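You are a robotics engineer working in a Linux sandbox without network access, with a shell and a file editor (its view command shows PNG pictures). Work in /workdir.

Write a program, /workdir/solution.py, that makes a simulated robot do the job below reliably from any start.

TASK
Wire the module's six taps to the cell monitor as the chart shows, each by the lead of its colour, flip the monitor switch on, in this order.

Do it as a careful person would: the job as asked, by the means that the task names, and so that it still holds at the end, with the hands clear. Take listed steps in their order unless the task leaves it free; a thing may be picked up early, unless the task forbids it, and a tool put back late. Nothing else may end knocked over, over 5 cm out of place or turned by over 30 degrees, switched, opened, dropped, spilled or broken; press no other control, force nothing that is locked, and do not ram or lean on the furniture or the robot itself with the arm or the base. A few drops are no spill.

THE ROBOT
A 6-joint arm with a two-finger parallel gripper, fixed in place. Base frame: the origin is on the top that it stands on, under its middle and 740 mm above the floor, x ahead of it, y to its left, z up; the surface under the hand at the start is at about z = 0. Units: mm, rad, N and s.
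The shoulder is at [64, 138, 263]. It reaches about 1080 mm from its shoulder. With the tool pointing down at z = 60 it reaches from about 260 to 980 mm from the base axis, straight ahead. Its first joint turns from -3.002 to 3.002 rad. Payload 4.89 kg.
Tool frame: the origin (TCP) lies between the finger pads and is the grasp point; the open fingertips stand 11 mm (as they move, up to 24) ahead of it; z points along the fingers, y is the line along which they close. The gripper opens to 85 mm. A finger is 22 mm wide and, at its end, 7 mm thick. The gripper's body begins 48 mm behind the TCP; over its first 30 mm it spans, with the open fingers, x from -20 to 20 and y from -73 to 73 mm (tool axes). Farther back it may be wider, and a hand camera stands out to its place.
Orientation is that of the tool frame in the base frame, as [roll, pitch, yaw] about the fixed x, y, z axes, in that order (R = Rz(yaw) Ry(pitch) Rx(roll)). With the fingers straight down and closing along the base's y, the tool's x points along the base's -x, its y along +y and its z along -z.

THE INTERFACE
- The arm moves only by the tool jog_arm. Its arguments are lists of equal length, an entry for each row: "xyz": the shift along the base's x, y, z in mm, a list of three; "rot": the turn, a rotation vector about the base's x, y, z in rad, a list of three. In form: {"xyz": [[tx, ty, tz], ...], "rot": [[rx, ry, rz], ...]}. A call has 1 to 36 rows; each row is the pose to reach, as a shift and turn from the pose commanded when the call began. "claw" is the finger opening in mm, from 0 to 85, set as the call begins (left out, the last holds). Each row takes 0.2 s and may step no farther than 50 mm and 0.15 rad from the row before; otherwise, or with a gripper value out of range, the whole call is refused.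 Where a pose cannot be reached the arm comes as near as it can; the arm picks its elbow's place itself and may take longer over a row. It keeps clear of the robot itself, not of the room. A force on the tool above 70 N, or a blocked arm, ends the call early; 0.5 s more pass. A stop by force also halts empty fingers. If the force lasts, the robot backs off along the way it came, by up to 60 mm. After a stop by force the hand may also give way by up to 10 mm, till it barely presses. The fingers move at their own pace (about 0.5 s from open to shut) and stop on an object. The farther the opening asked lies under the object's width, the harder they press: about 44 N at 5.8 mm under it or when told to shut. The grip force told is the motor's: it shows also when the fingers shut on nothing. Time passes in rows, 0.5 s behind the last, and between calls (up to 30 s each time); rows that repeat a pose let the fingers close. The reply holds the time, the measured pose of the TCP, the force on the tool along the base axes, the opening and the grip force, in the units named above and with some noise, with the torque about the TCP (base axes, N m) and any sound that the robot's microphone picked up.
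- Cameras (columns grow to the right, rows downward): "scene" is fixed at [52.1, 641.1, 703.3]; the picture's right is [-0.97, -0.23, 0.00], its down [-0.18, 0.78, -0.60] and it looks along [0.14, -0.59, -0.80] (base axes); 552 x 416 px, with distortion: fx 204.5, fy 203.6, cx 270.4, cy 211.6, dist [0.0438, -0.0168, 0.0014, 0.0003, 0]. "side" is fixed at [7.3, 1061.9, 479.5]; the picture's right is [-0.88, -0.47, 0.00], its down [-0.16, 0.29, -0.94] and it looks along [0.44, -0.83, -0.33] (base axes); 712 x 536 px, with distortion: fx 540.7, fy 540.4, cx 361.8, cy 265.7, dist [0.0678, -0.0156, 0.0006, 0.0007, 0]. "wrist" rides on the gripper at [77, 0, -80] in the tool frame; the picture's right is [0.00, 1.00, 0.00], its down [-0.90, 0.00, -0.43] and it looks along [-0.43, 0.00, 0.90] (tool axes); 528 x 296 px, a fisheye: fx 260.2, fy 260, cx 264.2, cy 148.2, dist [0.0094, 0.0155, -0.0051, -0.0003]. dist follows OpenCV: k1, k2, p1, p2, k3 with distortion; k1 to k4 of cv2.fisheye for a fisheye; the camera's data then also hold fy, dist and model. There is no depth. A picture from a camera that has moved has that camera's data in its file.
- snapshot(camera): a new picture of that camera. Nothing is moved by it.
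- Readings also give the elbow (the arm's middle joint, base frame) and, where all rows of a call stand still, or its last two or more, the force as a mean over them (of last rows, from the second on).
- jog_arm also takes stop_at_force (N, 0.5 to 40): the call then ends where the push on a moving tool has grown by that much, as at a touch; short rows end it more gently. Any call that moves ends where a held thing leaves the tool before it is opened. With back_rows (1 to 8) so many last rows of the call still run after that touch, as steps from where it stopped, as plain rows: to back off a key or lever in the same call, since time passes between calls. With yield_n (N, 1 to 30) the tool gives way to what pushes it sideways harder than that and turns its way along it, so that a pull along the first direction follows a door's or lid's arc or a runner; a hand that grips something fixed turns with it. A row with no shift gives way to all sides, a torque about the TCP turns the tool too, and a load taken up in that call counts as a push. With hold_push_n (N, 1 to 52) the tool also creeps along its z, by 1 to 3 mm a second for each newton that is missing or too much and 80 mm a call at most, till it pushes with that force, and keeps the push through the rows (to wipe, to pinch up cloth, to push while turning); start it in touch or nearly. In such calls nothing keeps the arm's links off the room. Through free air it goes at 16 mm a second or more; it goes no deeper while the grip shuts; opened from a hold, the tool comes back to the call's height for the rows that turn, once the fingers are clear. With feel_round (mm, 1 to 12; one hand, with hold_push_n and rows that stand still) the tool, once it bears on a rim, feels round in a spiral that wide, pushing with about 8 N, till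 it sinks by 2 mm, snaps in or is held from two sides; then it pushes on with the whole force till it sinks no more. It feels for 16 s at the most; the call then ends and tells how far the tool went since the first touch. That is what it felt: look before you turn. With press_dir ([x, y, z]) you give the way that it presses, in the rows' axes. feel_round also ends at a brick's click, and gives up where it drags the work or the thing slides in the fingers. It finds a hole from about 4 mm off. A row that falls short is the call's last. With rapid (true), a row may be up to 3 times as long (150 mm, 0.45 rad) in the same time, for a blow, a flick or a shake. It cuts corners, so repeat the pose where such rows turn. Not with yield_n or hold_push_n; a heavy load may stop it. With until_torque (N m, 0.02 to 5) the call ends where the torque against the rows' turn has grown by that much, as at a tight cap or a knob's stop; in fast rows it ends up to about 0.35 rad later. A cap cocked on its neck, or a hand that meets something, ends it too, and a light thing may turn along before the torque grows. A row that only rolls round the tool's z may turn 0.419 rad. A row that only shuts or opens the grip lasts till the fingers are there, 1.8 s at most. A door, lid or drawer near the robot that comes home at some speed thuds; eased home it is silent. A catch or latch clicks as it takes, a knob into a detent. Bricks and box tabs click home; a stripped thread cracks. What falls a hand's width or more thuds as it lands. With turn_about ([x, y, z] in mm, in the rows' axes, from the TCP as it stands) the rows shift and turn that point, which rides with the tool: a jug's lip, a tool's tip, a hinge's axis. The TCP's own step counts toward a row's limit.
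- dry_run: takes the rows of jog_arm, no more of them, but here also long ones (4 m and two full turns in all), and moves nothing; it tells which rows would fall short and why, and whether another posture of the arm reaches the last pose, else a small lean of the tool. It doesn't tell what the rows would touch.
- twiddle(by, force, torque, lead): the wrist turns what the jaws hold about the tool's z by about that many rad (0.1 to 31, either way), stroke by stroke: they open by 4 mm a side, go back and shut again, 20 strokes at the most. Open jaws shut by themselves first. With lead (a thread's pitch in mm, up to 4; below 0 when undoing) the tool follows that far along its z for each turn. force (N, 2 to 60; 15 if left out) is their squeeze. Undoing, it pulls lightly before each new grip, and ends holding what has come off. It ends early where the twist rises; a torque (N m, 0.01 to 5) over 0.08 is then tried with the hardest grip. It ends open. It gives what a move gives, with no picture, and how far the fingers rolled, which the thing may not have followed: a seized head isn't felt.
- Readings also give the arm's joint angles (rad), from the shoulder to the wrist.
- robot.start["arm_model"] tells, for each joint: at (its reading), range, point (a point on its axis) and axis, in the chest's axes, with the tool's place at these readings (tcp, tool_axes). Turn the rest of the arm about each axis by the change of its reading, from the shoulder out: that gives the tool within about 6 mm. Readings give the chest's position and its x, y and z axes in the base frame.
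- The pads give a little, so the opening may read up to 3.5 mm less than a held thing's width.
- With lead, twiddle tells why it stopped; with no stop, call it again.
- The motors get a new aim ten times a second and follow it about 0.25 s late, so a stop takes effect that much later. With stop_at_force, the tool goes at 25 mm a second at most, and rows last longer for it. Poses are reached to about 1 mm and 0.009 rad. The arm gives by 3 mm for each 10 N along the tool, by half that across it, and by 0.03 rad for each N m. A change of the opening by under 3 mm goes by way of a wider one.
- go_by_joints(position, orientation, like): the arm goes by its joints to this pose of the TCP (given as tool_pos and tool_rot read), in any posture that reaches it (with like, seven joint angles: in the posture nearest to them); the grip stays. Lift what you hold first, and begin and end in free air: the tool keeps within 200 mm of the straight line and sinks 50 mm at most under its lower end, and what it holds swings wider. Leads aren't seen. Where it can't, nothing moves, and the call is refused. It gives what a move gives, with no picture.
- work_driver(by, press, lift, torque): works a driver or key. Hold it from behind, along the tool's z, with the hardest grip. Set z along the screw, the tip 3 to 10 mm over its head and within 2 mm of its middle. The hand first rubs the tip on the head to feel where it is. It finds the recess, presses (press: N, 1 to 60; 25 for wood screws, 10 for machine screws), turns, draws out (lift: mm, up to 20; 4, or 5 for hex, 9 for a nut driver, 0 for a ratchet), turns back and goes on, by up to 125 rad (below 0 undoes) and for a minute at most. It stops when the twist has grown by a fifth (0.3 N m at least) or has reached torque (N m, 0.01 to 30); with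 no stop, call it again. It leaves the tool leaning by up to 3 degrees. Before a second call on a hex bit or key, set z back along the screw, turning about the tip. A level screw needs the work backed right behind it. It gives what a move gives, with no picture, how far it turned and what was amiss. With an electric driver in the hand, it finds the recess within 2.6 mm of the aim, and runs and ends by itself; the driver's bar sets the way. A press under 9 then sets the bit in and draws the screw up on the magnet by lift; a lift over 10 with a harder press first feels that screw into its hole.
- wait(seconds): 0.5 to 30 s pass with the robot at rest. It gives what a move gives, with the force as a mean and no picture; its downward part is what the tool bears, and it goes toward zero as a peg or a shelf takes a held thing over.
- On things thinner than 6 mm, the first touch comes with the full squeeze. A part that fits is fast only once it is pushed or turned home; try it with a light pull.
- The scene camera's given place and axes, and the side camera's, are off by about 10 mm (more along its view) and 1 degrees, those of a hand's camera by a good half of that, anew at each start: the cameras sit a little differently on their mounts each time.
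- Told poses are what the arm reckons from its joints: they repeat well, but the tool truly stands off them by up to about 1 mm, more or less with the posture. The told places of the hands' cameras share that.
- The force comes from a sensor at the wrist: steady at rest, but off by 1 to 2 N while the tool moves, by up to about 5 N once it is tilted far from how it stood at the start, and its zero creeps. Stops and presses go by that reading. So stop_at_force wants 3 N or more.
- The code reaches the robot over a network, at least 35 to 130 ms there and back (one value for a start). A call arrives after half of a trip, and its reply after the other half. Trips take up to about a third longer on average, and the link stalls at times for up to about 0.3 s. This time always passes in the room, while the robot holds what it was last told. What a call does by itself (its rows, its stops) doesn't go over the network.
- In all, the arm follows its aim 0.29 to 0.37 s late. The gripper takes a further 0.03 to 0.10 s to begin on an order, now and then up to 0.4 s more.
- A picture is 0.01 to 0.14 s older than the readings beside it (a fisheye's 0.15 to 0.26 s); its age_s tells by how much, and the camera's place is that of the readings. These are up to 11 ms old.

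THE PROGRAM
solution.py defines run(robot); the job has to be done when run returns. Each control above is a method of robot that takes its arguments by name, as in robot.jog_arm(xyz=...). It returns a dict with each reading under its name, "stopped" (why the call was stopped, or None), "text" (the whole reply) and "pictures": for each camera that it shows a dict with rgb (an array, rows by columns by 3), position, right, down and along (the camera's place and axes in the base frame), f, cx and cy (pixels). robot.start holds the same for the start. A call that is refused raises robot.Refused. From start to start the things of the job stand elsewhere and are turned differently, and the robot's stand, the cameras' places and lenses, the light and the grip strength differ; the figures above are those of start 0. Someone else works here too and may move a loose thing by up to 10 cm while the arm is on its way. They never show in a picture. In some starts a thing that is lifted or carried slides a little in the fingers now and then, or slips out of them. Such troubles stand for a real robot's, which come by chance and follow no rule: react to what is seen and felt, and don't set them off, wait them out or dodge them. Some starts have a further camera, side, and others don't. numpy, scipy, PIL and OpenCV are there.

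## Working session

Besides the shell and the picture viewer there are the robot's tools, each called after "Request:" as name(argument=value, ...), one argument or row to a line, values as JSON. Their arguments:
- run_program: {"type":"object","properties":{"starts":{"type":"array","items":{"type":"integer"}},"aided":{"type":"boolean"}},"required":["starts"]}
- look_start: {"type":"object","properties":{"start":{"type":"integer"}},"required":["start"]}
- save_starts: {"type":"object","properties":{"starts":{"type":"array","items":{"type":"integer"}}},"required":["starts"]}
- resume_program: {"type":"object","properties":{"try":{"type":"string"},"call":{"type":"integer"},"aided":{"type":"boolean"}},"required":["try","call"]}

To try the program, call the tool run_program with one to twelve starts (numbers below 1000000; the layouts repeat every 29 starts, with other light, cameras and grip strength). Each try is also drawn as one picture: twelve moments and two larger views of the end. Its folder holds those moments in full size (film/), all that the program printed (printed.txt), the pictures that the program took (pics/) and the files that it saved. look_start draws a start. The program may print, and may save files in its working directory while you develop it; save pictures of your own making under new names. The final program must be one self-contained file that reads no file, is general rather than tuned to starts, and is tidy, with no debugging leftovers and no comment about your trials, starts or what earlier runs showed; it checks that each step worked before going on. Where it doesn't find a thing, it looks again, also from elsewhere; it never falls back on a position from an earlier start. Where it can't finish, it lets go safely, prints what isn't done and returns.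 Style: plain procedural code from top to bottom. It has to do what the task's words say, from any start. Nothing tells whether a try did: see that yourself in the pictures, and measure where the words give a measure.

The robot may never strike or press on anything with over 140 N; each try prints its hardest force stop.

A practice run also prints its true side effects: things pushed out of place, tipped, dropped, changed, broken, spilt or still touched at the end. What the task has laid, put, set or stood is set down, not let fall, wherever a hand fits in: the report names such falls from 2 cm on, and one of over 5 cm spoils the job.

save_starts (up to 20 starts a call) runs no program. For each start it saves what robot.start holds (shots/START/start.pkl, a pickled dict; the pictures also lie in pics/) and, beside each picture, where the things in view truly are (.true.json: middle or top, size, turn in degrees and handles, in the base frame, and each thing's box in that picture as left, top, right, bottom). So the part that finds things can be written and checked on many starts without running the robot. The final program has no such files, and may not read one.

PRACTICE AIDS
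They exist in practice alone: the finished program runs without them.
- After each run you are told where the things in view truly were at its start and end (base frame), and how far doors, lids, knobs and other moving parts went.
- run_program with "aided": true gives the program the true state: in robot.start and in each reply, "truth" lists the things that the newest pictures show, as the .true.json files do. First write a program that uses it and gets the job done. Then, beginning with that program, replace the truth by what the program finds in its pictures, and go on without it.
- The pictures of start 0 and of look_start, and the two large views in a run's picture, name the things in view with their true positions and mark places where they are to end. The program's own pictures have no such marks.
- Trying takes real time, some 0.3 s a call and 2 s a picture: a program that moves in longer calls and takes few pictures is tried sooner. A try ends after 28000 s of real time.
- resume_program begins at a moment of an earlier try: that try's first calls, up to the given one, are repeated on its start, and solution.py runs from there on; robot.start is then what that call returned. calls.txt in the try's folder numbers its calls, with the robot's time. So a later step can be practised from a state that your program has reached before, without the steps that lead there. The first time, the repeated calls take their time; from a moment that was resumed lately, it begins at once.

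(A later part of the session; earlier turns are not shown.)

Request:
run_program(
  starts=[0],
  aided=true,
)

```text
start 0: the program ran to its end; ended at 58 s after 57 calls; force stops 1, the hardest at 70 N; side effects: sl red lead a is still touched; picture: runs/005_start0/film.png
truly, at the start (base frame, mm): black lead middle [240.0, 561.0, 10.0]; black plug middle [220.0, 424.0, 14.0], turned -180.0 degrees; black plug middle [260.0, 424.0, 14.0], turned 180.0 degrees; brown lead middle [384.0, 561.0, 10.0]; brown plug middle [364.0, 424.0, 14.0], turned -180.0 degrees; brown plug middle [404.0, 424.0, 14.0], turned 180.0 degrees; red lead middle [312.0, 561.0, 10.0]; red plug middle [292.0, 424.0, 14.0], turned -180.0 degrees; red plug middle [332.0, 424.0, 14.0], turned 180.0 degrees; orange lead middle [312.0, -311.0, 10.0]; orange plug middle [292.0, -174.0, 14.0], turned 0.0 degrees; orange plug middle [332.0, -174.0, 14.0], turned 0.0 degrees; yellow lead middle [240.0, -311.0, 10.0]; yellow plug middle [220.0, -174.0, 14.0], turned 0.0 degrees; yellow plug middle [260.0, -174.0, 14.0], turned 0.0 degrees; green lead middle [384.0, -311.0, 10.0]
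truly, at the end (base frame, mm): black lead middle [240.0, 561.0, 10.0]; black plug middle [220.0, 424.0, 14.0], turned -180.0 degrees; black plug middle [259.0, 424.0, 14.0], turned 179.0 degrees; brown lead middle [384.0, 561.0, 10.0]; brown plug middle [364.0, 424.0, 14.0], turned -180.0 degrees; brown plug middle [404.0, 424.0, 14.0], turned 180.0 degrees; red lead middle [195.0, 389.0, 32.0]; red plug middle [302.0, 299.0, 93.0], turned -90.0 degrees; red plug middle [335.0, 421.0, 14.0], turned -119.0 degrees; orange lead middle [312.0, -311.0, 10.0]; orange plug middle [292.0, -174.0, 14.0], turned 0.0 degrees; orange plug middle [332.0, -174.0, 14.0], turned 0.0 degrees; yellow lead middle [240.0, -311.0, 10.0]; yellow plug middle [220.0, -174.0, 14.0], turned 0.0 degrees; yellow plug middle [260.0, -174.0, 14.0], turned 0.0 degrees; green lead middle [384.0, -311.0, 10.0]
pped', 'text', 'taken', 'truth', 'pictures']
-> [330.  20. 130.] [330.0, 19.8, 130.1] [3.142, 0.0, 3.142] [-0.445, -0.283, 0.0, 2.721, 2.44, 1.571, -0.445] None
c ['stopped', 'text', 'taken', 'truth', 'pictures']
-> [330.  20. 170.] [330.0, 19.7, 170.0] [-3.141, 0.003, -2.543] [-0.449, -0.431, 0.0, 2.651, 2.222, 1.567, -1.047] None
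d ['stopped', 'text', 'taken', 'truth', 'pictures']
-> [330. 130. 170.] [329.9, 130.2, 170.2] [3.141, -0.002, 2.537] [-0.016, -0.309, 0.0, 2.59, 2.279, 1.571, 0.59] None
e ['stopped', 'text', 'taken', 'truth', 'pictures']
-> [330. 300. 170.] [329.3, 300.2, 169.9] [3.14, 0.002, 2.444] [0.503, 0.005, 0.0, 2.347, 2.354, 1.573, 1.201] None
f ['stopped', 'text', 'taken', 'truth', 'pictures']
-> [330. 300. 170.] [330.0, 299.9, 170.3] [-3.14, 0.25, -2.639] [0.501, -0.045, 0.0, 2.519, 2.723, 1.573, -0.002] None
g ['stopped', 'text', 'taken', 'truth', 'pictures']
-> [440. -20. 210.] [439.6, -20.1, 209.7] [3.14, 0.003, 3.138] [-0.415, -0.145, 0.0, 2.349, 2.206, 1.567, -0.412] None
h ['stopped', 'text', 'taken', 'truth', 'pictures']
-> [440. -20. 210.] [439.5, -19.9, 209.6] [3.14, 0.005, -2.344] [-0.417, -0.143, 0.0, 2.347, 2.204, 1.566, -1.215] None
i ['stopped', 'text', 'taken', 'truth', 'pictures']
-> [340. 300. 210.] [339.6, 300.2, 210.3] [-3.14, 0.0, -3.14] [0.489, -0.061, 0.0, 2.274, 2.213, 1.573, 0.487] None
-> [312. 400. 100.] [312.3, 399.9, 100.0] [-3.14, 0.0, 1.573] [0.719, 0.319, 0.0, 2.225, 2.543, 1.569, 2.288] None
j ['stopped', 'text', 'taken', 'truth', 'pictures']
-> [292. 424.  50.] [291.7, 423.6, 50.3] [-3.14, 0.0, 1.572] [0.789, 0.463, 0.0, 2.218, 2.681, 1.569, 2.356] None
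k ['stopped', 'text', 'taken', 'truth', 'pictures']
-> [292. 428.  20.] [292.4, 426.6, 31.8] [-3.14, 0.0, 1.572] [0.792, 0.517, 0.0, 2.211, 2.726, 1.571, 2.361] stopped in row 3: the force on the tool passed its limit at 70 N (the readings are from after the stop); the commanded pose is now the measured one
l ['stopped', 'text', 'taken', 'truth', 'pictures']
-> [292. 428.  20.] [293.0, 426.9, 32.3] [-3.141, -0.002, 1.572] [0.792, 0.515, 0.0, 2.211, 2.726, 1.571, 2.36] None
m ['stopped', 'text', 'taken', 'truth', 'pictures']
-> [292. 428. 100.] [292.5, 426.8, 112.0] [-3.14, 0.0, 1.572] [0.792, 0.314, 0.0, 2.182, 2.496, 1.569, 2.36] None
n ['stopped', 'text', 'taken', 'truth', 'pictures']
-> [300. 300. 100.] [300.3, 298.8, 111.1] [-3.14, 0.003, -3.138] [0.539, 0.12, 0.0, 2.461, 2.581, 1.574, 0.536] None
o ['stopped', 'text', 'taken', 'truth', 'pictures']
```

```bash
cd /workdir; grep DRY runs/005_start0/printed.txt | cut -c1-900; ls runs/005_start0/pics | grep png | tr '\n' ' '; cat > lib0.py <<'E'
import pickle,numpy as np,cv2
from PIL import Image,ImageDraw
def load(run): return dict(pickle.load(open(f'runs/{run}/shots.pkl','rb')))
def sheet(ims,out,n=2,s=1.8,names=None,flip=False):
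    H,W=ims[0].shape[:2];W=int(W*s);H=int(H*s)
    m=Image.new('RGB',(W*n,H*((len(ims)+n-1)//n)))
    for k,i in enumerate(ims):
        if flip: i=i[::-1,::-1]
        i=Image.fromarray(np.ascontiguousarray(i)).resize((W,H),Image.BICUBIC)
        if names: ImageDraw.Draw(i).text((3,3),str(names[k]),fill=(255,255,0))
        m.paste(i,((k%n)*W,(k//n)*H))
    m.save(out)
E
python3 -c "
from lib0 import *
S=load('005_start0')
print(S['o']['truth'])
k='abcdhi'; sheet([S[a]['pictures']['wrist']['rgb'] for a in k],'pics/a.png',names=k)
k='jklmno'; sheet([S[a]['pictures']['wrist']['rgb'] for a in k],'pics/b.png',names=k)
"
```

```text
DRY [[330, 0, 200], [330, 0, 50]] {'stopped': None, 'text': "would fall short: row 2 (row 2: the arm would meet the robot's body; short by 36.0 mm and 0.0 rad; no clear posture reaches the last pose from here; it does with the tool turned by [-0.192, 0.192, 0.0] rad about the base axes)", 'would fall short': "row 2 (row 2: the arm would meet the robot's body; short by 36.0 mm and 0.0 rad; no clear posture reaches the last pose from here; it does with the tool turned by [-0.192, 0.192, 0.0] rad about the base axes)", 'truth': [{'name': 'black lead', 'centre': [240.0, 561.0, 10.0], 'corners': [[226.0, 662.0, 10.0], [220.0, 447.0, 14.0], [260.0, 447.0, 14.0], [257.0, 659.0, 10.0]], 'top_z': 14.0}, {'name': 'black plug', 'centre': [220.0, 424.0, 14.0], 'size': [12.0, 12.0, 50.0], 'yaw': -180.0, 'tilt': 90, 'foot_top_z': [8.0, 20.0]}, {'name': 'black plug', 'centre': [260.0, 424.0, 14.0], 'si
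DRY [[330, -50, 200], [330, -50, 50], [300, -50, 50]] {'stopped': None, 'text': "would fall short: row 2, 3 (row 2: the arm would meet the robot's body; short by 16.0 mm and 0.0 rad; another posture of the arm reaches the last pose)", 'would fall short': "row 2, 3 (row 2: the arm would meet the robot's body; short by 16.0 mm and 0.0 rad; another posture of the arm reaches the last pose)", 'truth': [{'name': 'black lead', 'centre': [240.0, 561.0, 10.0], 'corners': [[226.0, 662.0, 10.0], [220.0, 447.0, 14.0], [260.0, 447.0, 14.0], [257.0, 659.0, 10.0]], 'top_z': 14.0}, {'name': 'black plug', 'centre': [220.0, 424.0, 14.0], 'size': [12.0, 12.0, 50.0], 'yaw': -180.0, 'tilt': 90, 'foot_top_z': [8.0, 20.0]}, {'name': 'black plug', 'centre': [260.0, 424.0, 14.0], 'size': [12.0, 12.0, 50.0], 'yaw': 180.0, 'tilt': 90, 'foot_top_z': [8.0, 20.0]}, {'name': 'brown lead', 'centre': [384.0, 561.0, 10.
DRY [[220, -174, 200], [220, -174, 14]] {'stopped': None, 'text': "would fall short: row 2 (row 2: the arm would meet the robot's body; short by 128.0 mm and 0.0 rad; no clear posture reaches the last pose from here; it does with the tool turned by [-0.192, 0.192, 0.0] rad about the base axes)", 'would fall short': "row 2 (row 2: the arm would meet the robot's body; short by 128.0 mm and 0.0 rad; no clear posture reaches the last pose from here; it does with the tool turned by [-0.192, 0.192, 0.0] rad about the base axes)", 'truth': [{'name': 'black lead', 'centre': [240.0, 561.0, 10.0], 'corners': [[226.0, 662.0, 10.0], [220.0, 447.0, 14.0], [260.0, 447.0, 14.0], [257.0, 659.0, 10.0]], 'top_z': 14.0}, {'name': 'black plug', 'centre': [220.0, 424.0, 14.0], 'size': [12.0, 12.0, 50.0], 'yaw': -180.0, 'tilt': 90, 'foot_top_z': [8.0, 20.0]}, {'name': 'black plug', 'centre': [260.0, 424.0, 14
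DRY [[260, -174, 200], [260, -174, 14]] {'stopped': None, 'text': "would fall short: row 2 (row 2: the arm would meet the robot's body; short by 86.0 mm and 0.0 rad; no clear posture reaches the last pose from here; it does with the tool turned by [0.0, -0.262, 0.0] rad about the base axes)", 'would fall short': "row 2 (row 2: the arm would meet the robot's body; short by 86.0 mm and 0.0 rad; no clear posture reaches the last pose from here; it does with the tool turned by [0.0, -0.262, 0.0] rad about the base axes)", 'truth': [{'name': 'black lead', 'centre': [240.0, 561.0, 10.0], 'corners': [[226.0, 662.0, 10.0], [220.0, 447.0, 14.0], [260.0, 447.0, 14.0], [257.0, 659.0, 10.0]], 'top_z': 14.0}, {'name': 'black plug', 'centre': [220.0, 424.0, 14.0], 'size': [12.0, 12.0, 50.0], 'yaw': -180.0, 'tilt': 90, 'foot_top_z': [8.0, 20.0]}, {'name': 'black plug', 'centre': [260.0, 424.0, 14.0], '
DRY [[220, -24, 200], [220, -24, 14]] {'stopped': None, 'text': "would fall short: row 1, 2 (row 1: the arm would meet the robot's body; short by 74.0 mm and 0.436 rad; no clear posture reaches the last pose from here; it does with the tool turned by [-0.192, 0.192, 0.0] rad about the base axes)", 'would fall short': "row 1, 2 (row 1: the arm would meet the robot's body; short by 74.0 mm and 0.436 rad; no clear posture reaches the last pose from here; it does with the tool turned by [-0.192, 0.192, 0.0] rad about the base axes)", 'truth': [{'name': 'black lead', 'centre': [240.0, 561.0, 10.0], 'corners': [[226.0, 662.0, 10.0], [220.0, 447.0, 14.0], [260.0, 447.0, 14.0], [257.0, 659.0, 10.0]], 'top_z': 14.0}, {'name': 'black plug', 'centre': [220.0, 424.0, 14.0], 'size': [12.0, 12.0, 50.0], 'yaw': -180.0, 'tilt': 90, 'foot_top_z': [8.0, 20.0]}, {'name': 'black plug', 'centre': [260.0, 424
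DRY [[260, -24, 200], [260, -24, 14]] {'stopped': None, 'text': "would fall short: row 2 (row 2: the arm would meet the robot's body; short by 156.0 mm and 0.0 rad; another posture of the arm reaches the last pose)", 'would fall short': "row 2 (row 2: the arm would meet the robot's body; short by 156.0 mm and 0.0 rad; another posture of the arm reaches the last pose)", 'truth': [{'name': 'black lead', 'centre': [240.0, 561.0, 10.0], 'corners': [[226.0, 662.0, 10.0], [220.0, 447.0, 14.0], [260.0, 447.0, 14.0], [257.0, 659.0, 10.0]], 'top_z': 14.0}, {'name': 'black plug', 'centre': [220.0, 424.0, 14.0], 'size': [12.0, 12.0, 50.0], 'yaw': -180.0, 'tilt': 90, 'foot_top_z': [8.0, 20.0]}, {'name': 'black plug', 'centre': [260.0, 424.0, 14.0], 'size': [12.0, 12.0, 50.0], 'yaw': 180.0, 'tilt': 90, 'foot_top_z': [8.0, 20.0]}, {'name': 'brown lead', 'centre': [384.0, 561.0, 10.0], 'corners': [[370
DRY [[292, -24, 200], [292, -24, 14]] {'stopped': None, 'text': "would fall short: row 2 (row 2: the arm would meet the robot's body; short by 131.0 mm and 0.0 rad; another posture of the arm reaches the last pose)", 'would fall short': "row 2 (row 2: the arm would meet the robot's body; short by 131.0 mm and 0.0 rad; another posture of the arm reaches the last pose)", 'truth': [{'name': 'black lead', 'centre': [240.0, 561.0, 10.0], 'corners': [[226.0, 662.0, 10.0], [220.0, 447.0, 14.0], [260.0, 447.0, 14.0], [257.0, 659.0, 10.0]], 'top_z': 14.0}, {'name': 'black plug', 'centre': [220.0, 424.0, 14.0], 'size': [12.0, 12.0, 50.0], 'yaw': -180.0, 'tilt': 90, 'foot_top_z': [8.0, 20.0]}, {'name': 'black plug', 'centre': [260.0, 424.0, 14.0], 'size': [12.0, 12.0, 50.0], 'yaw': 180.0, 'tilt': 90, 'foot_top_z': [8.0, 20.0]}, {'name': 'brown lead', 'centre': [384.0, 561.0, 10.0], 'corners': [[370
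000_scene.png 000_side.png 000_wrist.png 003_wrist.png 015_wrist.png 019_wrist.png 022_wrist.png 026_wrist.png 029_wrist.png 033_wrist.png 037_wrist.png 040_wrist.png 044_wrist.png 049_wrist.png 052_wrist.png 056_wrist.png 059_wrist.png 063_wrist.png 066_wrist.png [{'name': 'black lead', 'centre': [240.0, 561.0, 10.0], 'corners': [[226.0, 662.0, 10.0], [220.0, 447.0, 14.0], [259.0, 447.0, 14.0], [257.0, 659.0, 10.0]], 'top_z': 14.0}, {'name': 'black plug', 'centre': [220.0, 424.0, 14.0], 'size': [12.0, 12.0, 50.0], 'yaw': -180.0, 'tilt': 90, 'foot_top_z': [8.0, 20.0]}, {'name': 'black plug', 'centre': [259.0, 424.0, 14.0], 'size': [12.0, 12.0, 50.0], 'yaw': 179.0, 'tilt': 90, 'foot_top_z': [8.0, 20.0]}, {'name': 'brown lead', 'centre': [384.0, 561.0, 10.0], 'corners': [[370.0, 662.0, 10.0], [364.0, 447.0, 14.0], [404.0, 447.0, 14.0], [401.0, 659.0, 10.0]], 'top_z': 14.0}, {'name': 'brown plug', 'centre': [364.0, 424.0, 14.0], 'size': [12.0, 12.0, 50.0], 'yaw': -180.0, 'tilt': 90, 'foot_top_z': [8.0, 20.0]}, {'name': 'brown plug', 'centre': [404.0, 424.0, 14.0], 'size': [12.0, 12.0, 50.0], 'yaw': 180.0, 'tilt': 90, 'foot_top_z': [8.0, 20.0]}, {'name': 'red lead', 'centre': [195.0, 389.0, 32.0], 'corners': [[107.0, 387.0, 5.0], [279.0, 299.0, 93.0], [316.0, 433.0, 15.0], [116.0, 423.0, 3.0]], 'top_z': 93.0}, {'name': 'red plug', 'centre': [302.0, 299.0, 93.0], 'size': [12.0, 12.0, 50.0], 'yaw': -90.0, 'tilt': 90, 'foot_top_z': [86.0, 100.0]}, {'name': 'red plug', 'centre': [335.0, 421.0, 14.0], 'size': [12.0, 12.0, 50.0], 'yaw': -119.0, 'tilt': 88, 'foot_top_z': [6.0, 23.0]}, {'name': 'orange lead', 'centre': [312.0, -311.0, 10.0], 'corners': [[292.0, -197.0, 14.0], [297.0, -407.0, 10.0], [327.0, -407.0, 10.0], [332.0, -197.0, 14.0]], 'top_z': 14.0}, {'name': 'orange plug',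 'centre': [292.0, -174.0, 14.0], 'size': [12.0, 12.0, 50.0], 'yaw': 0.0, 'tilt': 90, 'foot_top_z': [8.0, 20.0]}, {'name': 'orange plug', 'centre': [332.0, -174.0, 14.0], 'size': [12.0, 12.0, 50.0], 'yaw': 0.0, 'tilt': 90, 'foot_top_z': [8.0, 20.0]}, {'name': 'yellow lead', 'centre': [240.0, -311.0, 10.0], 'corners': [[220.0, -197.0, 14.0], [225.0, -407.0, 10.0], [255.0, -407.0, 10.0], [260.0, -197.0, 14.0]], 'top_z': 14.0}, {'name': 'yellow plug', 'centre': [220.0, -174.0, 14.0], 'size': [12.0, 12.0, 50.0], 'yaw': 0.0, 'tilt': 90, 'foot_top_z': [8.0, 20.0]}, {'name': 'yellow plug', 'centre': [260.0, -174.0, 14.0], 'size': [12.0, 12.0, 50.0], 'yaw': 0.0, 'tilt': 90, 'foot_top_z': [8.0, 20.0]}, {'name': 'green lead', 'centre': [384.0, -311.0, 10.0], 'corners': [[364.0, -197.0, 14.0], [367.0, -409.0, 10.0], [397.0, -411.0, 10.0], [404.0, -197.0, 14.0]], 'top_z': 14.0}]
```

View /workdir/pics/a.png

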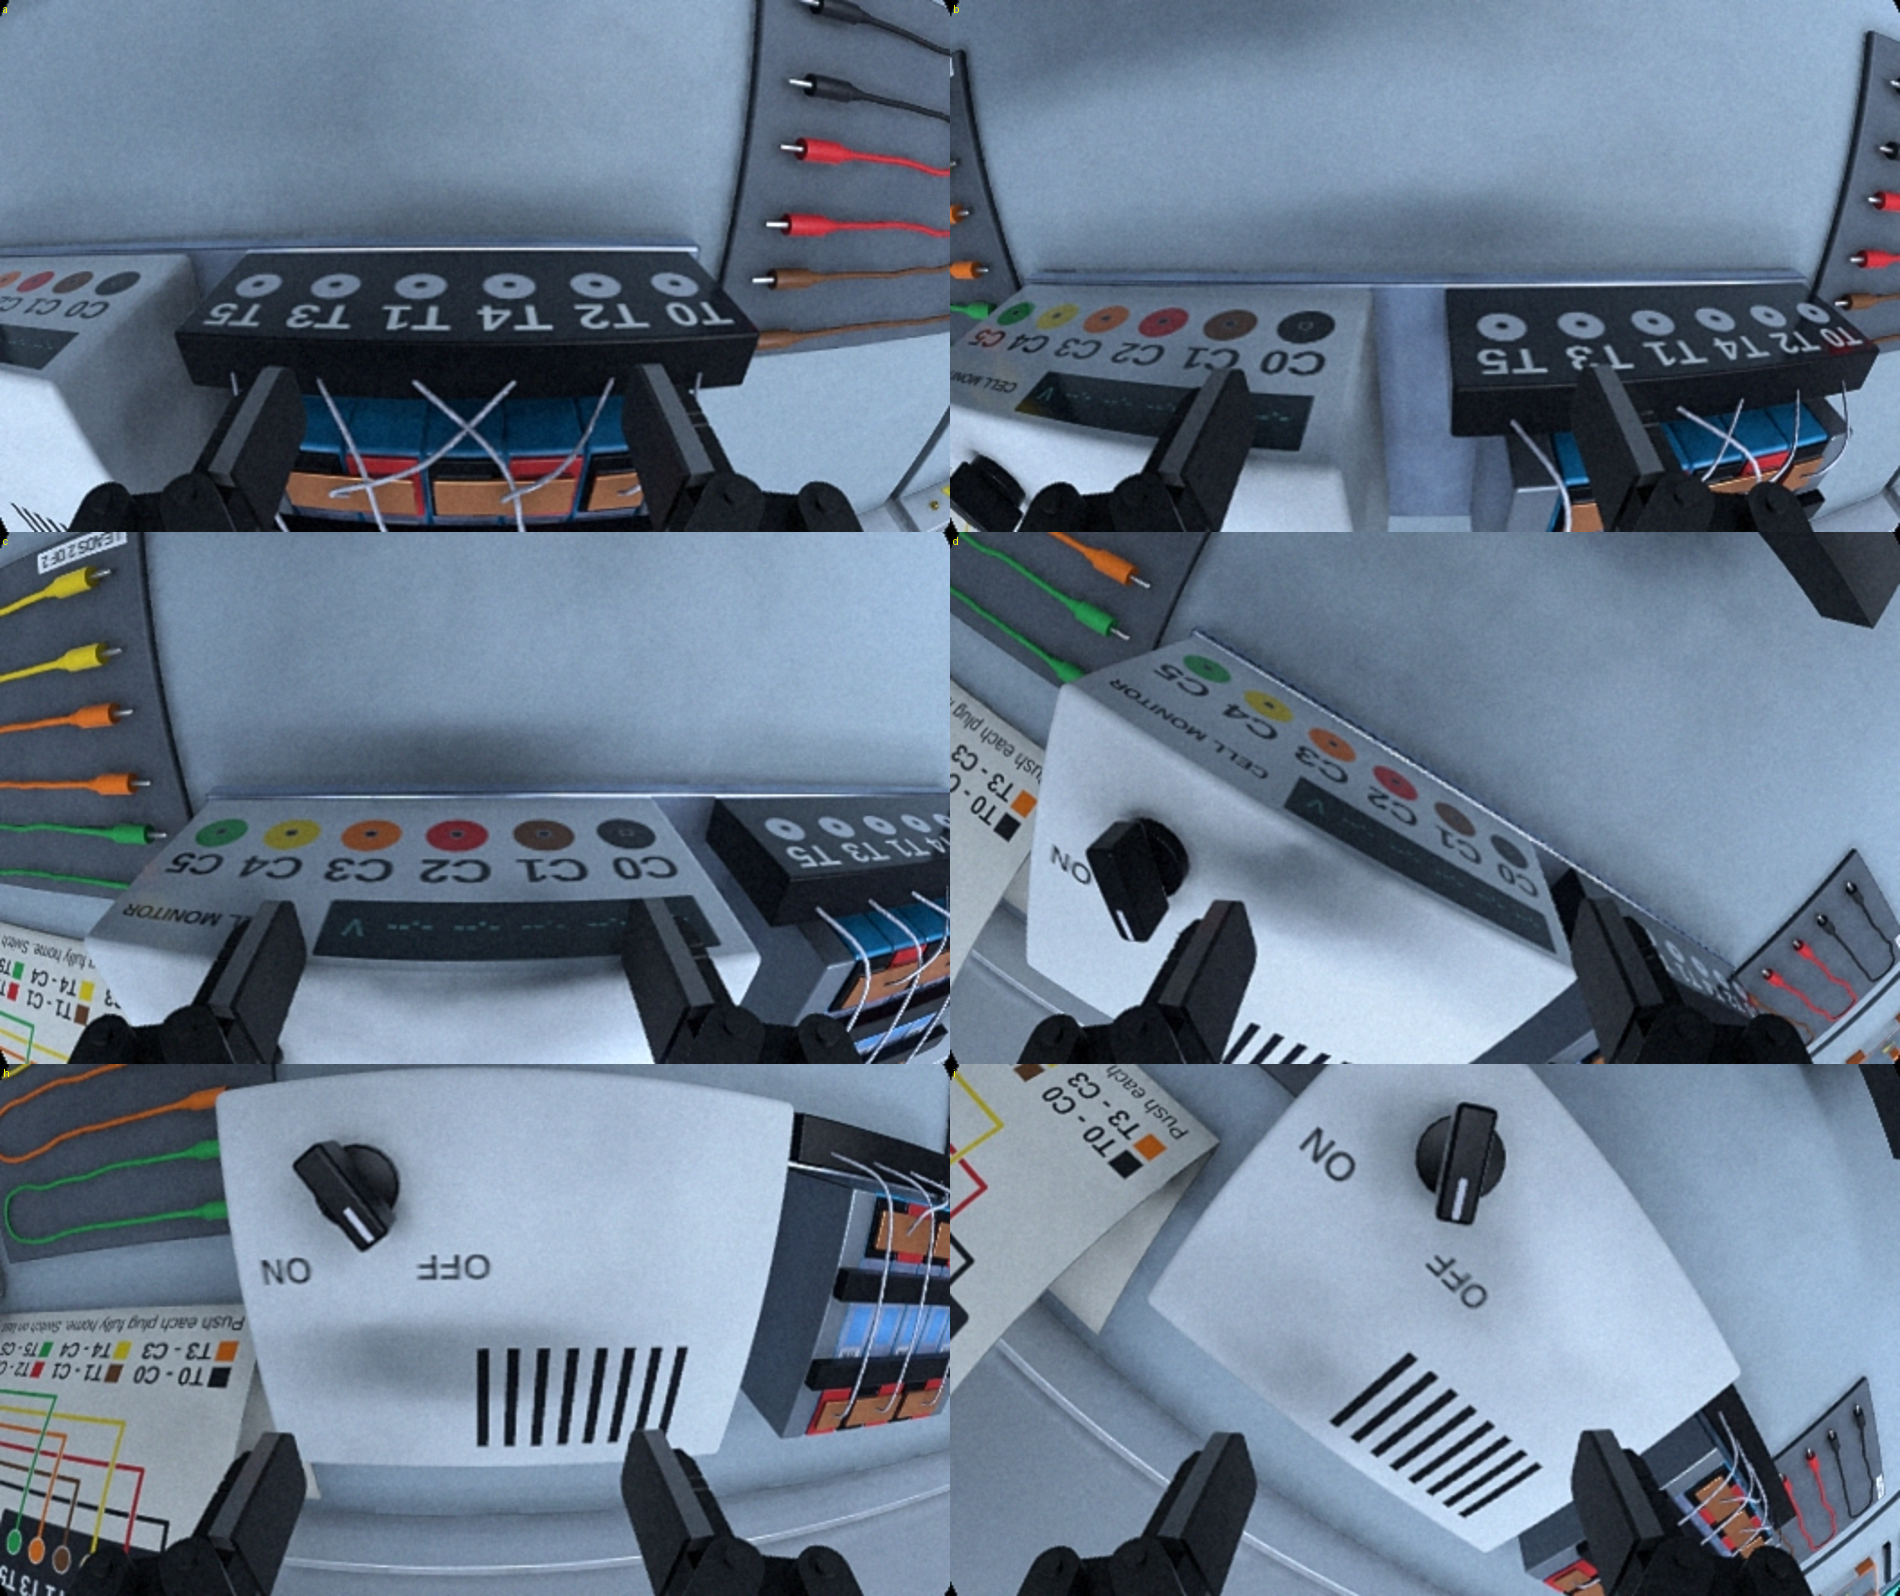

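View /workdir/pics/b.png

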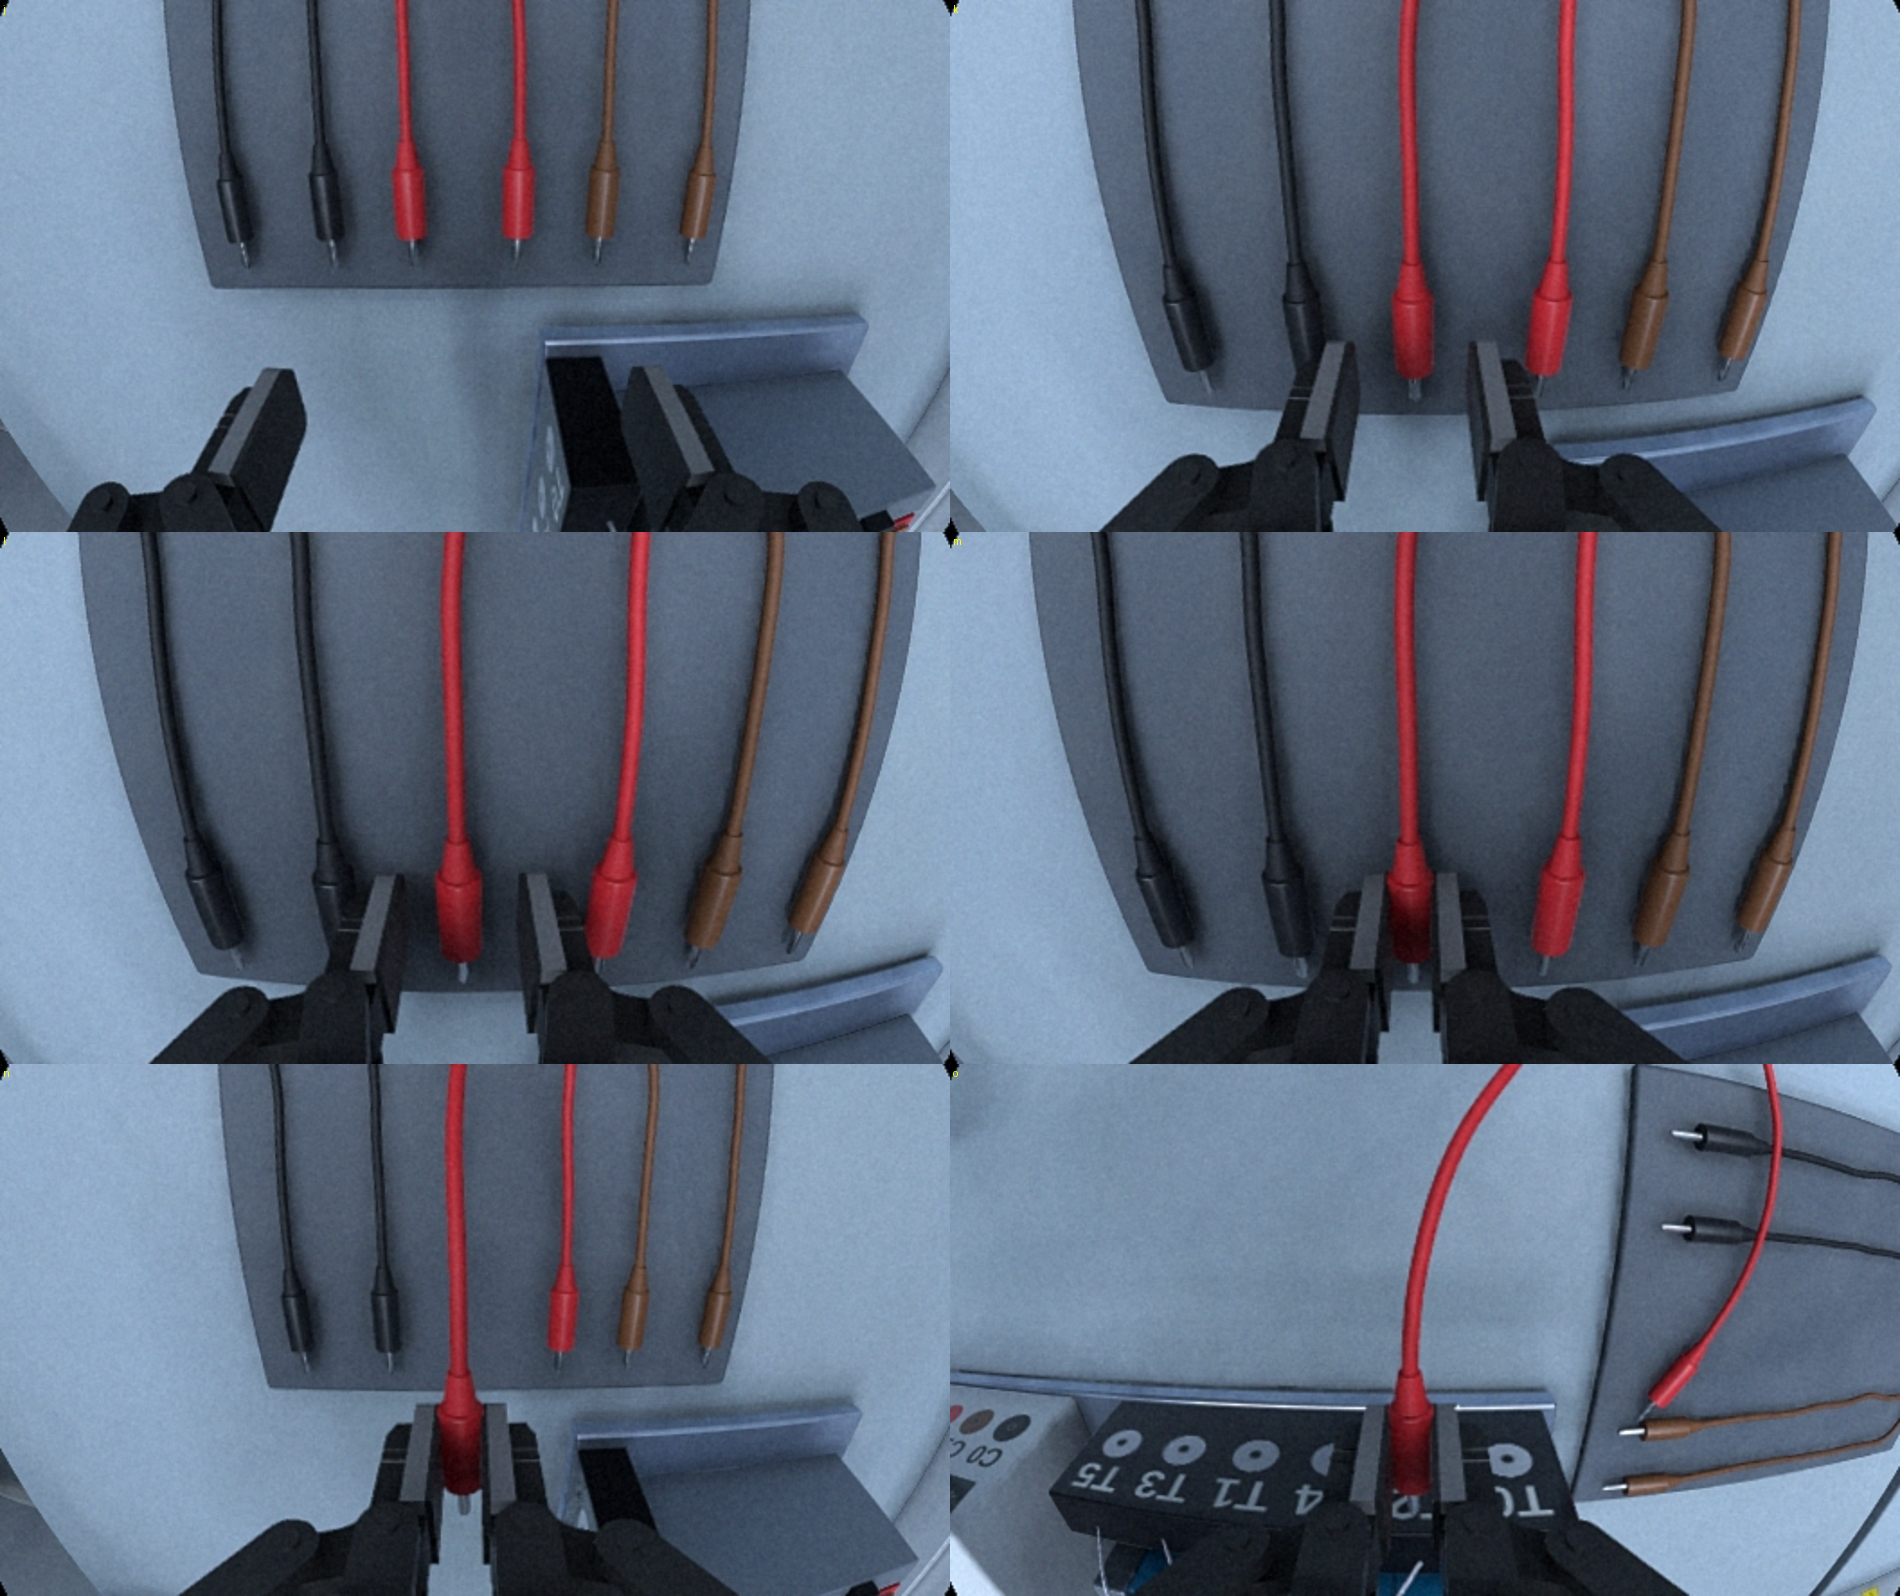

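```bash
cd /workdir; cat >> lib0.py <<'E'
from scipy.spatial.transform import Rotation as Rot
def project(pic,P,pos=None,Rc=None):
    P=np.asarray(P,float)
    if pos is None: pos=pic['position']; Rc=np.array([pic['right'],pic['down'],pic['along']]).T
    c=(P-pos)@Rc; x,y,z=c[...,0],c[...,1],c[...,2]; k=pic['dist']
    if pic['model']=='fisheye':
        r=np.hypot(x,y)+1e-9; t=np.arctan2(r,z); t2=t*t
        s=t*(1+t2*(k[0]+t2*(k[1]+t2*(k[2]+t2*k[3]))))/r; u,v=x*s,y*s
    else:
        x,y=x/z,y/z; r2=x*x+y*y; s=1+r2*(k[0]+r2*(k[1]+r2*k[4]))
        u=x*s+2*k[2]*x*y+k[3]*(r2+2*x*x); v=y*s+k[2]*(r2+2*y*y)+2*k[3]*x*y
    return np.stack([pic['cx']+pic['f']*u,pic['cy']+pic['fy']*v],-1)
def campose(pic,d):
    Rc=np.array([pic['right'],pic['down'],pic['along']]).T
    return pic['position']+Rc@d[:3], Rc@Rot.from_rotvec(d[3:6]).as_matrix()
def rect(pic,o,ex,ey,w,h,res,d=np.zeros(6)):
    a,b=np.meshgrid(np.arange(0,w,res),np.arange(0,h,res))
    P=np.array(o,float)+a[...,None]*np.array(ex,float)+b[...,None]*np.array(ey,float)
    uv=project(pic,P,*campose(pic,d)).astype(np.float32)
    return cv2.remap(pic['rgb'],uv[...,0],uv[...,1],cv2.INTER_CUBIC)
E
cat > geo.py <<'E'
from lib0 import *
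from scipy.optimize import least_squares
S={k:v['pictures']['wrist'] for k,v in load('005_start0').items()}
O={'a':((0,0),dict(T5=(257,286),T3=(337,286),T1=(421,286),T4=(508,286),T2=(594,286),T0=(675,286),C0=(124,282))),
'b':((950,0),dict(T5=(1502,326),T3=(1583,324),T1=(1654,322),T4=(1716,319),T2=(1769,316),T0=(1813,313),C0=(1305,326),C1=(1231,324),C2=(1164,321),C3=(1107,319),C4=(1057,316),C5=(1015,313))),
'c':((0,532),dict(C5=(221,832),C4=(291,834),C3=(371,835),C2=(456,835),C1=(543,834),C0=(626,833),T5=(783,828),M1=(757,958),M2=(88,944))),
'd':((950,532),dict(C5=(1207,668),C4=(1269,705),C3=(1332,744),C2=(1395,783),C1=(1455,819),C0=(1509,852),M1=(1577,968),M2=(1063,686),M3=(1028,962),K=(1126,925))),
'h':((0,1064),dict(M1=(794,1103),M2=(216,1094),M3=(278,1460),M4=(718,1452),K=(359,1226),V1=(482,1350),V2=(683,1348),V3=(482,1445))),
'i':((950,1064),dict(M3=(1148,1300),M4=(1485,1552),M1=(1741,1371),K=(1457,1198),V1=(1413,1356),V2=(1535,1467),V3=(1335,1423)))}
names=sorted({n for o,d in O.values() for n in d})
def res(x):
    d=x[:6]; P=x[6:].reshape(-1,3); r=[]
    for k,(o,D) in O.items():
        for n,p in D.items():
            uv=(np.array(p)-o+0.5)/1.8-0.5
            r+=list(project(S[k],P[names.index(n)],*campose(S[k],d))-uv)
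    return np.r_[r,d[:3]/8,d[3:]/0.015]
x0=np.r_[np.zeros(6),np.tile([400,100,50.],len(names))]
s=least_squares(res,x0,loss='soft_l1')
print(s.x[:6].round(4),np.std(s.fun))
for n,p in zip(names,s.x[6:].reshape(-1,3)): print(n,p.round(1))
E
python3 geo.py
```

```text
[ 4.7817e+00 -4.4329e+00 -1.5838e+00 -1.8500e-02 -3.5000e-03  1.2300e-02] 0.6693424100065952
C0 [344.2  85.7  50.1]
C1 [343.   51.   51.7]
C2 [342.6  16.7  51.8]
C3 [342.3 -17.3  51.8]
C4 [341.1 -51.   53.2]
C5 [340.4 -84.7  53.7]
K [389.8 -50.1 153.8]
M1 [343.8 107.9 125.2]
M2 [ 342.  -107.5  126.3]
M3 [ 506.6 -109.9  128.8]
M4 [514.3 110.  123.2]
T0 [346.8 336.5  51.3]
T1 [344.4 233.6  52.6]
T2 [344.9 300.7  53.4]
T3 [344.2 199.9  52.2]
T4 [344.4 267.   53.2]
T5 [343.9 164.6  51.9]
V1 [446.8 -13.1 128.5]
V2 [451.4  74.2 123.5]
V3 [495.3 -13.5 128.7]
```

```bash
cd /workdir; cat > kin.py <<'E'
import numpy as np,pickle
from scipy.spatial.transform import Rotation as Rot
def zero_model(m):
    P=np.array(m['point'],float);A=np.array(m['axis'],float);q=np.array(m['at'])
    tcp=np.array(m['tcp'],float);T=np.array(m['tool_axes'],float).T
    for i in range(7):
        if not A[i].any(): continue
        R=Rot.from_rotvec(-q[i]*A[i]/np.linalg.norm(A[i])).as_matrix()
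        P[i+1:]=(P[i+1:]-P[i])@R.T+P[i];A[i+1:]=A[i+1:]@R.T
        tcp=R@(tcp-P[i])+P[i];T=R@T
    return P,A,tcp,T
if __name__=='__main__':
  for s in (0,3,7,17):
    d=pickle.load(open(f'shots/{s}/start.pkl','rb'))
    P,A,t,T=zero_model(d['arm_model']);np.set_printoptions(suppress=True,precision=3,linewidth=200)
    print(np.c_[P,A],t,T.ravel(),d['arm_model']['range'])
E
python3 kin.py
```

```text
[[ 60.      0.      0.      0.      0.      1.   ]
 [ 59.971 137.97    0.      0.      1.      0.   ]
 [ 59.971 137.97    0.      0.      0.      0.   ]
 [ 59.983   6.961 425.028   0.      1.     -0.   ]
 [ 59.939   6.983 817.034  -0.     -1.      0.   ]
 [ 59.96  134.049 817.034  -1.      0.     -0.   ]
 [159.9   234.06  817.038   0.      1.      0.   ]] [159.984 376.06  817.014] [-1. -0.  0.  0. -0.  1. -0.  1.  0.] [[-2.96706, 2.96706], [-1.65806, 1.95477], [0.0, 0.0], [0.03491, 2.86234], [-1.15192, 4.76475], [-2.96706, 2.96706], [-3.05433, 3.05433]]
[[ 60.      0.      0.      0.      0.      1.   ]
 [ 59.972 137.954   0.     -0.      1.      0.   ]
 [ 59.972 137.954   0.      0.      0.      0.   ]
 [ 60.035   7.026 425.034  -0.      1.     -0.   ]
 [ 60.077   6.967 817.031   0.     -1.      0.   ]
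 [ 60.023 134.051 817.031  -1.     -0.     -0.   ]
 [160.066 233.973 817.048  -0.      1.      0.   ]] [160.08  376.073 817.012] [-1.  0. -0. -0. -0.  1.  0.  1.  0.] [[-2.96706, 2.96706], [-1.65806, 1.95477], [0.0, 0.0], [0.03491, 2.86234], [-1.15192, 4.76475], [-2.96706, 2.96706], [-3.05433, 3.05433]]
[[ 60.      0.      0.      0.      0.      1.   ]
 [ 59.943 137.968   0.      0.      1.      0.   ]
 [ 59.943 137.968   0.      0.      0.      0.   ]
 [ 60.021   7.02  424.986   0.      1.      0.   ]
 [ 59.952   6.968 816.933  -0.     -1.      0.   ]
 [ 59.925 134.069 816.933  -1.      0.     -0.   ]
 [159.907 234.059 816.935  -0.      1.     -0.   ]] [159.95  376.159 816.884] [-1. -0. -0. -0.  0.  1. -0.  1. -0.] [[-2.96706, 2.96706], [-1.65806, 1.95477], [0.0, 0.0], [0.03491, 2.86234], [-1.15192, 4.76475], [-2.96706, 2.96706], [-3.05433, 3.05433]]
[[ 60.      0.      0.      0.      0.      1.   ]
 [ 59.99  138.03    0.      0.      1.      0.   ]
 [ 59.99  138.03    0.      0.      0.      0.   ]
 [ 60.013   6.986 425.056   0.      1.     -0.   ]
 [ 60.034   7.067 817.05   -0.     -1.      0.   ]
 [ 59.969 134.011 817.05   -1.      0.     -0.   ]
 [160.052 234.021 817.101  -0.      1.      0.   ]] [160.013 376.021 817.122] [-1. -0. -0. -0. -0.  1. -0.  1.  0.] [[-2.96706, 2.96706], [-1.65806, 1.95477], [0.0, 0.0], [0.03491, 2.86234], [-1.15192, 4.76475], [-2.96706, 2.96706], [-3.05433, 3.05433]]
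```

```bash
cd /workdir; cat >> kin.py <<'E'
def ik(p,R,s=1):
    z=R[:,2];W=p-242*z;dx=W[0]-60;r=np.hypot(dx,W[1])
    if r<135: return None
    q1=np.arctan2(W[1],dx)-np.arcsin(134/r)
    e=np.array([np.cos(q1),np.sin(q1),0]);l=np.array([-e[1],e[0],0])
    q6=s*np.arccos(z@l);a=np.cross(l,z)/np.sin(q6);u=-a
    w1=W-100*u;rad=(w1-[60,0,0])@e;h=w1[2]-263;d=np.hypot(rad,h)
    c=(d*d-425**2-392**2)/(2*425*392)
    if abs(c)>1: return None
    q4=np.arccos(c);q2=np.arctan2(rad,h)-np.arctan2(392*np.sin(q4),425+392*c)
    phi=np.arctan2(-u[2],u@e);q5=q2+q4-phi
    q5=(q5+1.3)%(2*np.pi)-1.3
    q7=np.arctan2(R[:,0]@np.cross(z,a),R[:,0]@a)
    return np.array([q1,q2,0,q4,q5,q6,q7]),rad,h,W,e,l,u
def hand(yaw,pitch=0,roll=0):
    return (Rot.from_euler('z',yaw)*Rot.from_euler('x',roll)*Rot.from_euler('y',-pitch)).as_matrix()@np.diag([-1.,1,-1])
E
cat > solution.py <<'E'
import numpy as np, pickle
from scipy.spatial.transform import Rotation as Rot
E
sed -n '/^def ik/,$p' kin.py >> solution.py
cat >> solution.py <<'E'
def run(robot):
    p0=np.array(robot.start['tool_pos'],float);R0=Rot.from_euler('xyz',robot.start['tool_rot'])
    print(ik(p0,R0.as_matrix())[0],robot.start['joint angles'])
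    robot.jog_arm(xyz=[[0,0,0]]*4,rot=[[0,0,0]]*4,claw=22)
    rng=np.random.default_rng(0);out=[]
    while len(out)<500:
        a=rng.uniform(-2,1.9);r=rng.uniform(130,310)
        xy=np.array([60+r*np.cos(a),r*np.sin(a)])
        yaw=rng.uniform(-np.pi,np.pi);pitch=rng.uniform(-.7,.7)*rng.integers(2);roll=rng.uniform(-.6,.6)*rng.integers(2)
        R=hand(yaw,pitch,roll)
        far=np.r_[60+430*np.cos(a),430*np.sin(a),330]
        top=np.r_[xy,260];low=np.r_[xy,20]
        ks=[ik(p,R) for p in (far,top,low)]
        if any(k is None for k in ks) or max(abs(k[0][6]) for k in ks)>2.6: continue
        h=np.arctan2(-R[1,0],-R[0,0])
        mid=np.r_[60+430*np.cos(a/2),430*np.sin(a/2),380]
        yy=ks[0][0][0]-ks[0][0][6]
        Rm=hand(yy/2)
        rows=[(mid,Rm),(far,hand(yy)),(far,R),(top,R),(low,R)]
        r=robot.dry_run(xyz=[list(p-p0) for p,_ in rows],rot=[list((Rot.from_matrix(Q)*R0.inv()).as_rotvec()) for _,Q in rows])
        out.append((xy,yaw,pitch,roll,r['text']))
    pickle.dump(out,open('dry.pkl','wb'))
E
```

```text
(no output)
```

Request:
run_program(
  starts=[0],
)

```text
start 0: the program ran to its end; ended at 33 s after 501 calls; force stops 0; side effects: none; picture: runs/006_start0/film.png
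truly, at the start (base frame, mm): black lead middle [240.0, 561.0, 10.0]; black plug middle [220.0, 424.0, 14.0], turned -180.0 degrees; black plug middle [260.0, 424.0, 14.0], turned 180.0 degrees; brown lead middle [384.0, 561.0, 10.0]; brown plug middle [364.0, 424.0, 14.0], turned -180.0 degrees; brown plug middle [404.0, 424.0, 14.0], turned 180.0 degrees; red lead middle [312.0, 561.0, 10.0]; red plug middle [292.0, 424.0, 14.0], turned -180.0 degrees; red plug middle [332.0, 424.0, 14.0], turned 180.0 degrees; orange lead middle [312.0, -311.0, 10.0]; orange plug middle [292.0, -174.0, 14.0], turned 0.0 degrees; orange plug middle [332.0, -174.0, 14.0], turned 0.0 degrees; yellow lead middle [240.0, -311.0, 10.0]; yellow plug middle [220.0, -174.0, 14.0], turned 0.0 degrees; yellow plug middle [260.0, -174.0, 14.0], turned 0.0 degrees; green lead middle [384.0, -311.0, 10.0]
truly, at the end (base frame, mm): black lead middle [240.0, 561.0, 10.0]; black plug middle [220.0, 424.0, 14.0], turned -180.0 degrees; black plug middle [260.0, 424.0, 14.0], turned 180.0 degrees; brown lead middle [384.0, 561.0, 10.0]; brown plug middle [364.0, 424.0, 14.0], turned -180.0 degrees; brown plug middle [404.0, 424.0, 14.0], turned 180.0 degrees; red lead middle [312.0, 561.0, 10.0]; red plug middle [292.0, 424.0, 14.0], turned -180.0 degrees; red plug middle [332.0, 424.0, 14.0], turned 180.0 degrees; orange lead middle [312.0, -311.0, 10.0]; orange plug middle [292.0, -174.0, 14.0], turned 0.0 degrees; orange plug middle [332.0, -174.0, 14.0], turned 0.0 degrees; yellow lead middle [240.0, -311.0, 10.0]; yellow plug middle [220.0, -174.0, 14.0], turned 0.0 degrees; yellow plug middle [260.0, -174.0, 14.0], turned 0.0 degrees; green lead middle [384.0, -311.0, 10.0]
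[-0.03166968  0.01155346  0.          1.56376574  1.57533227  1.57120346
 -0.03207703] [-0.031, 0.012, 0.0, 1.564, 1.576, 1.571, -0.031]
```

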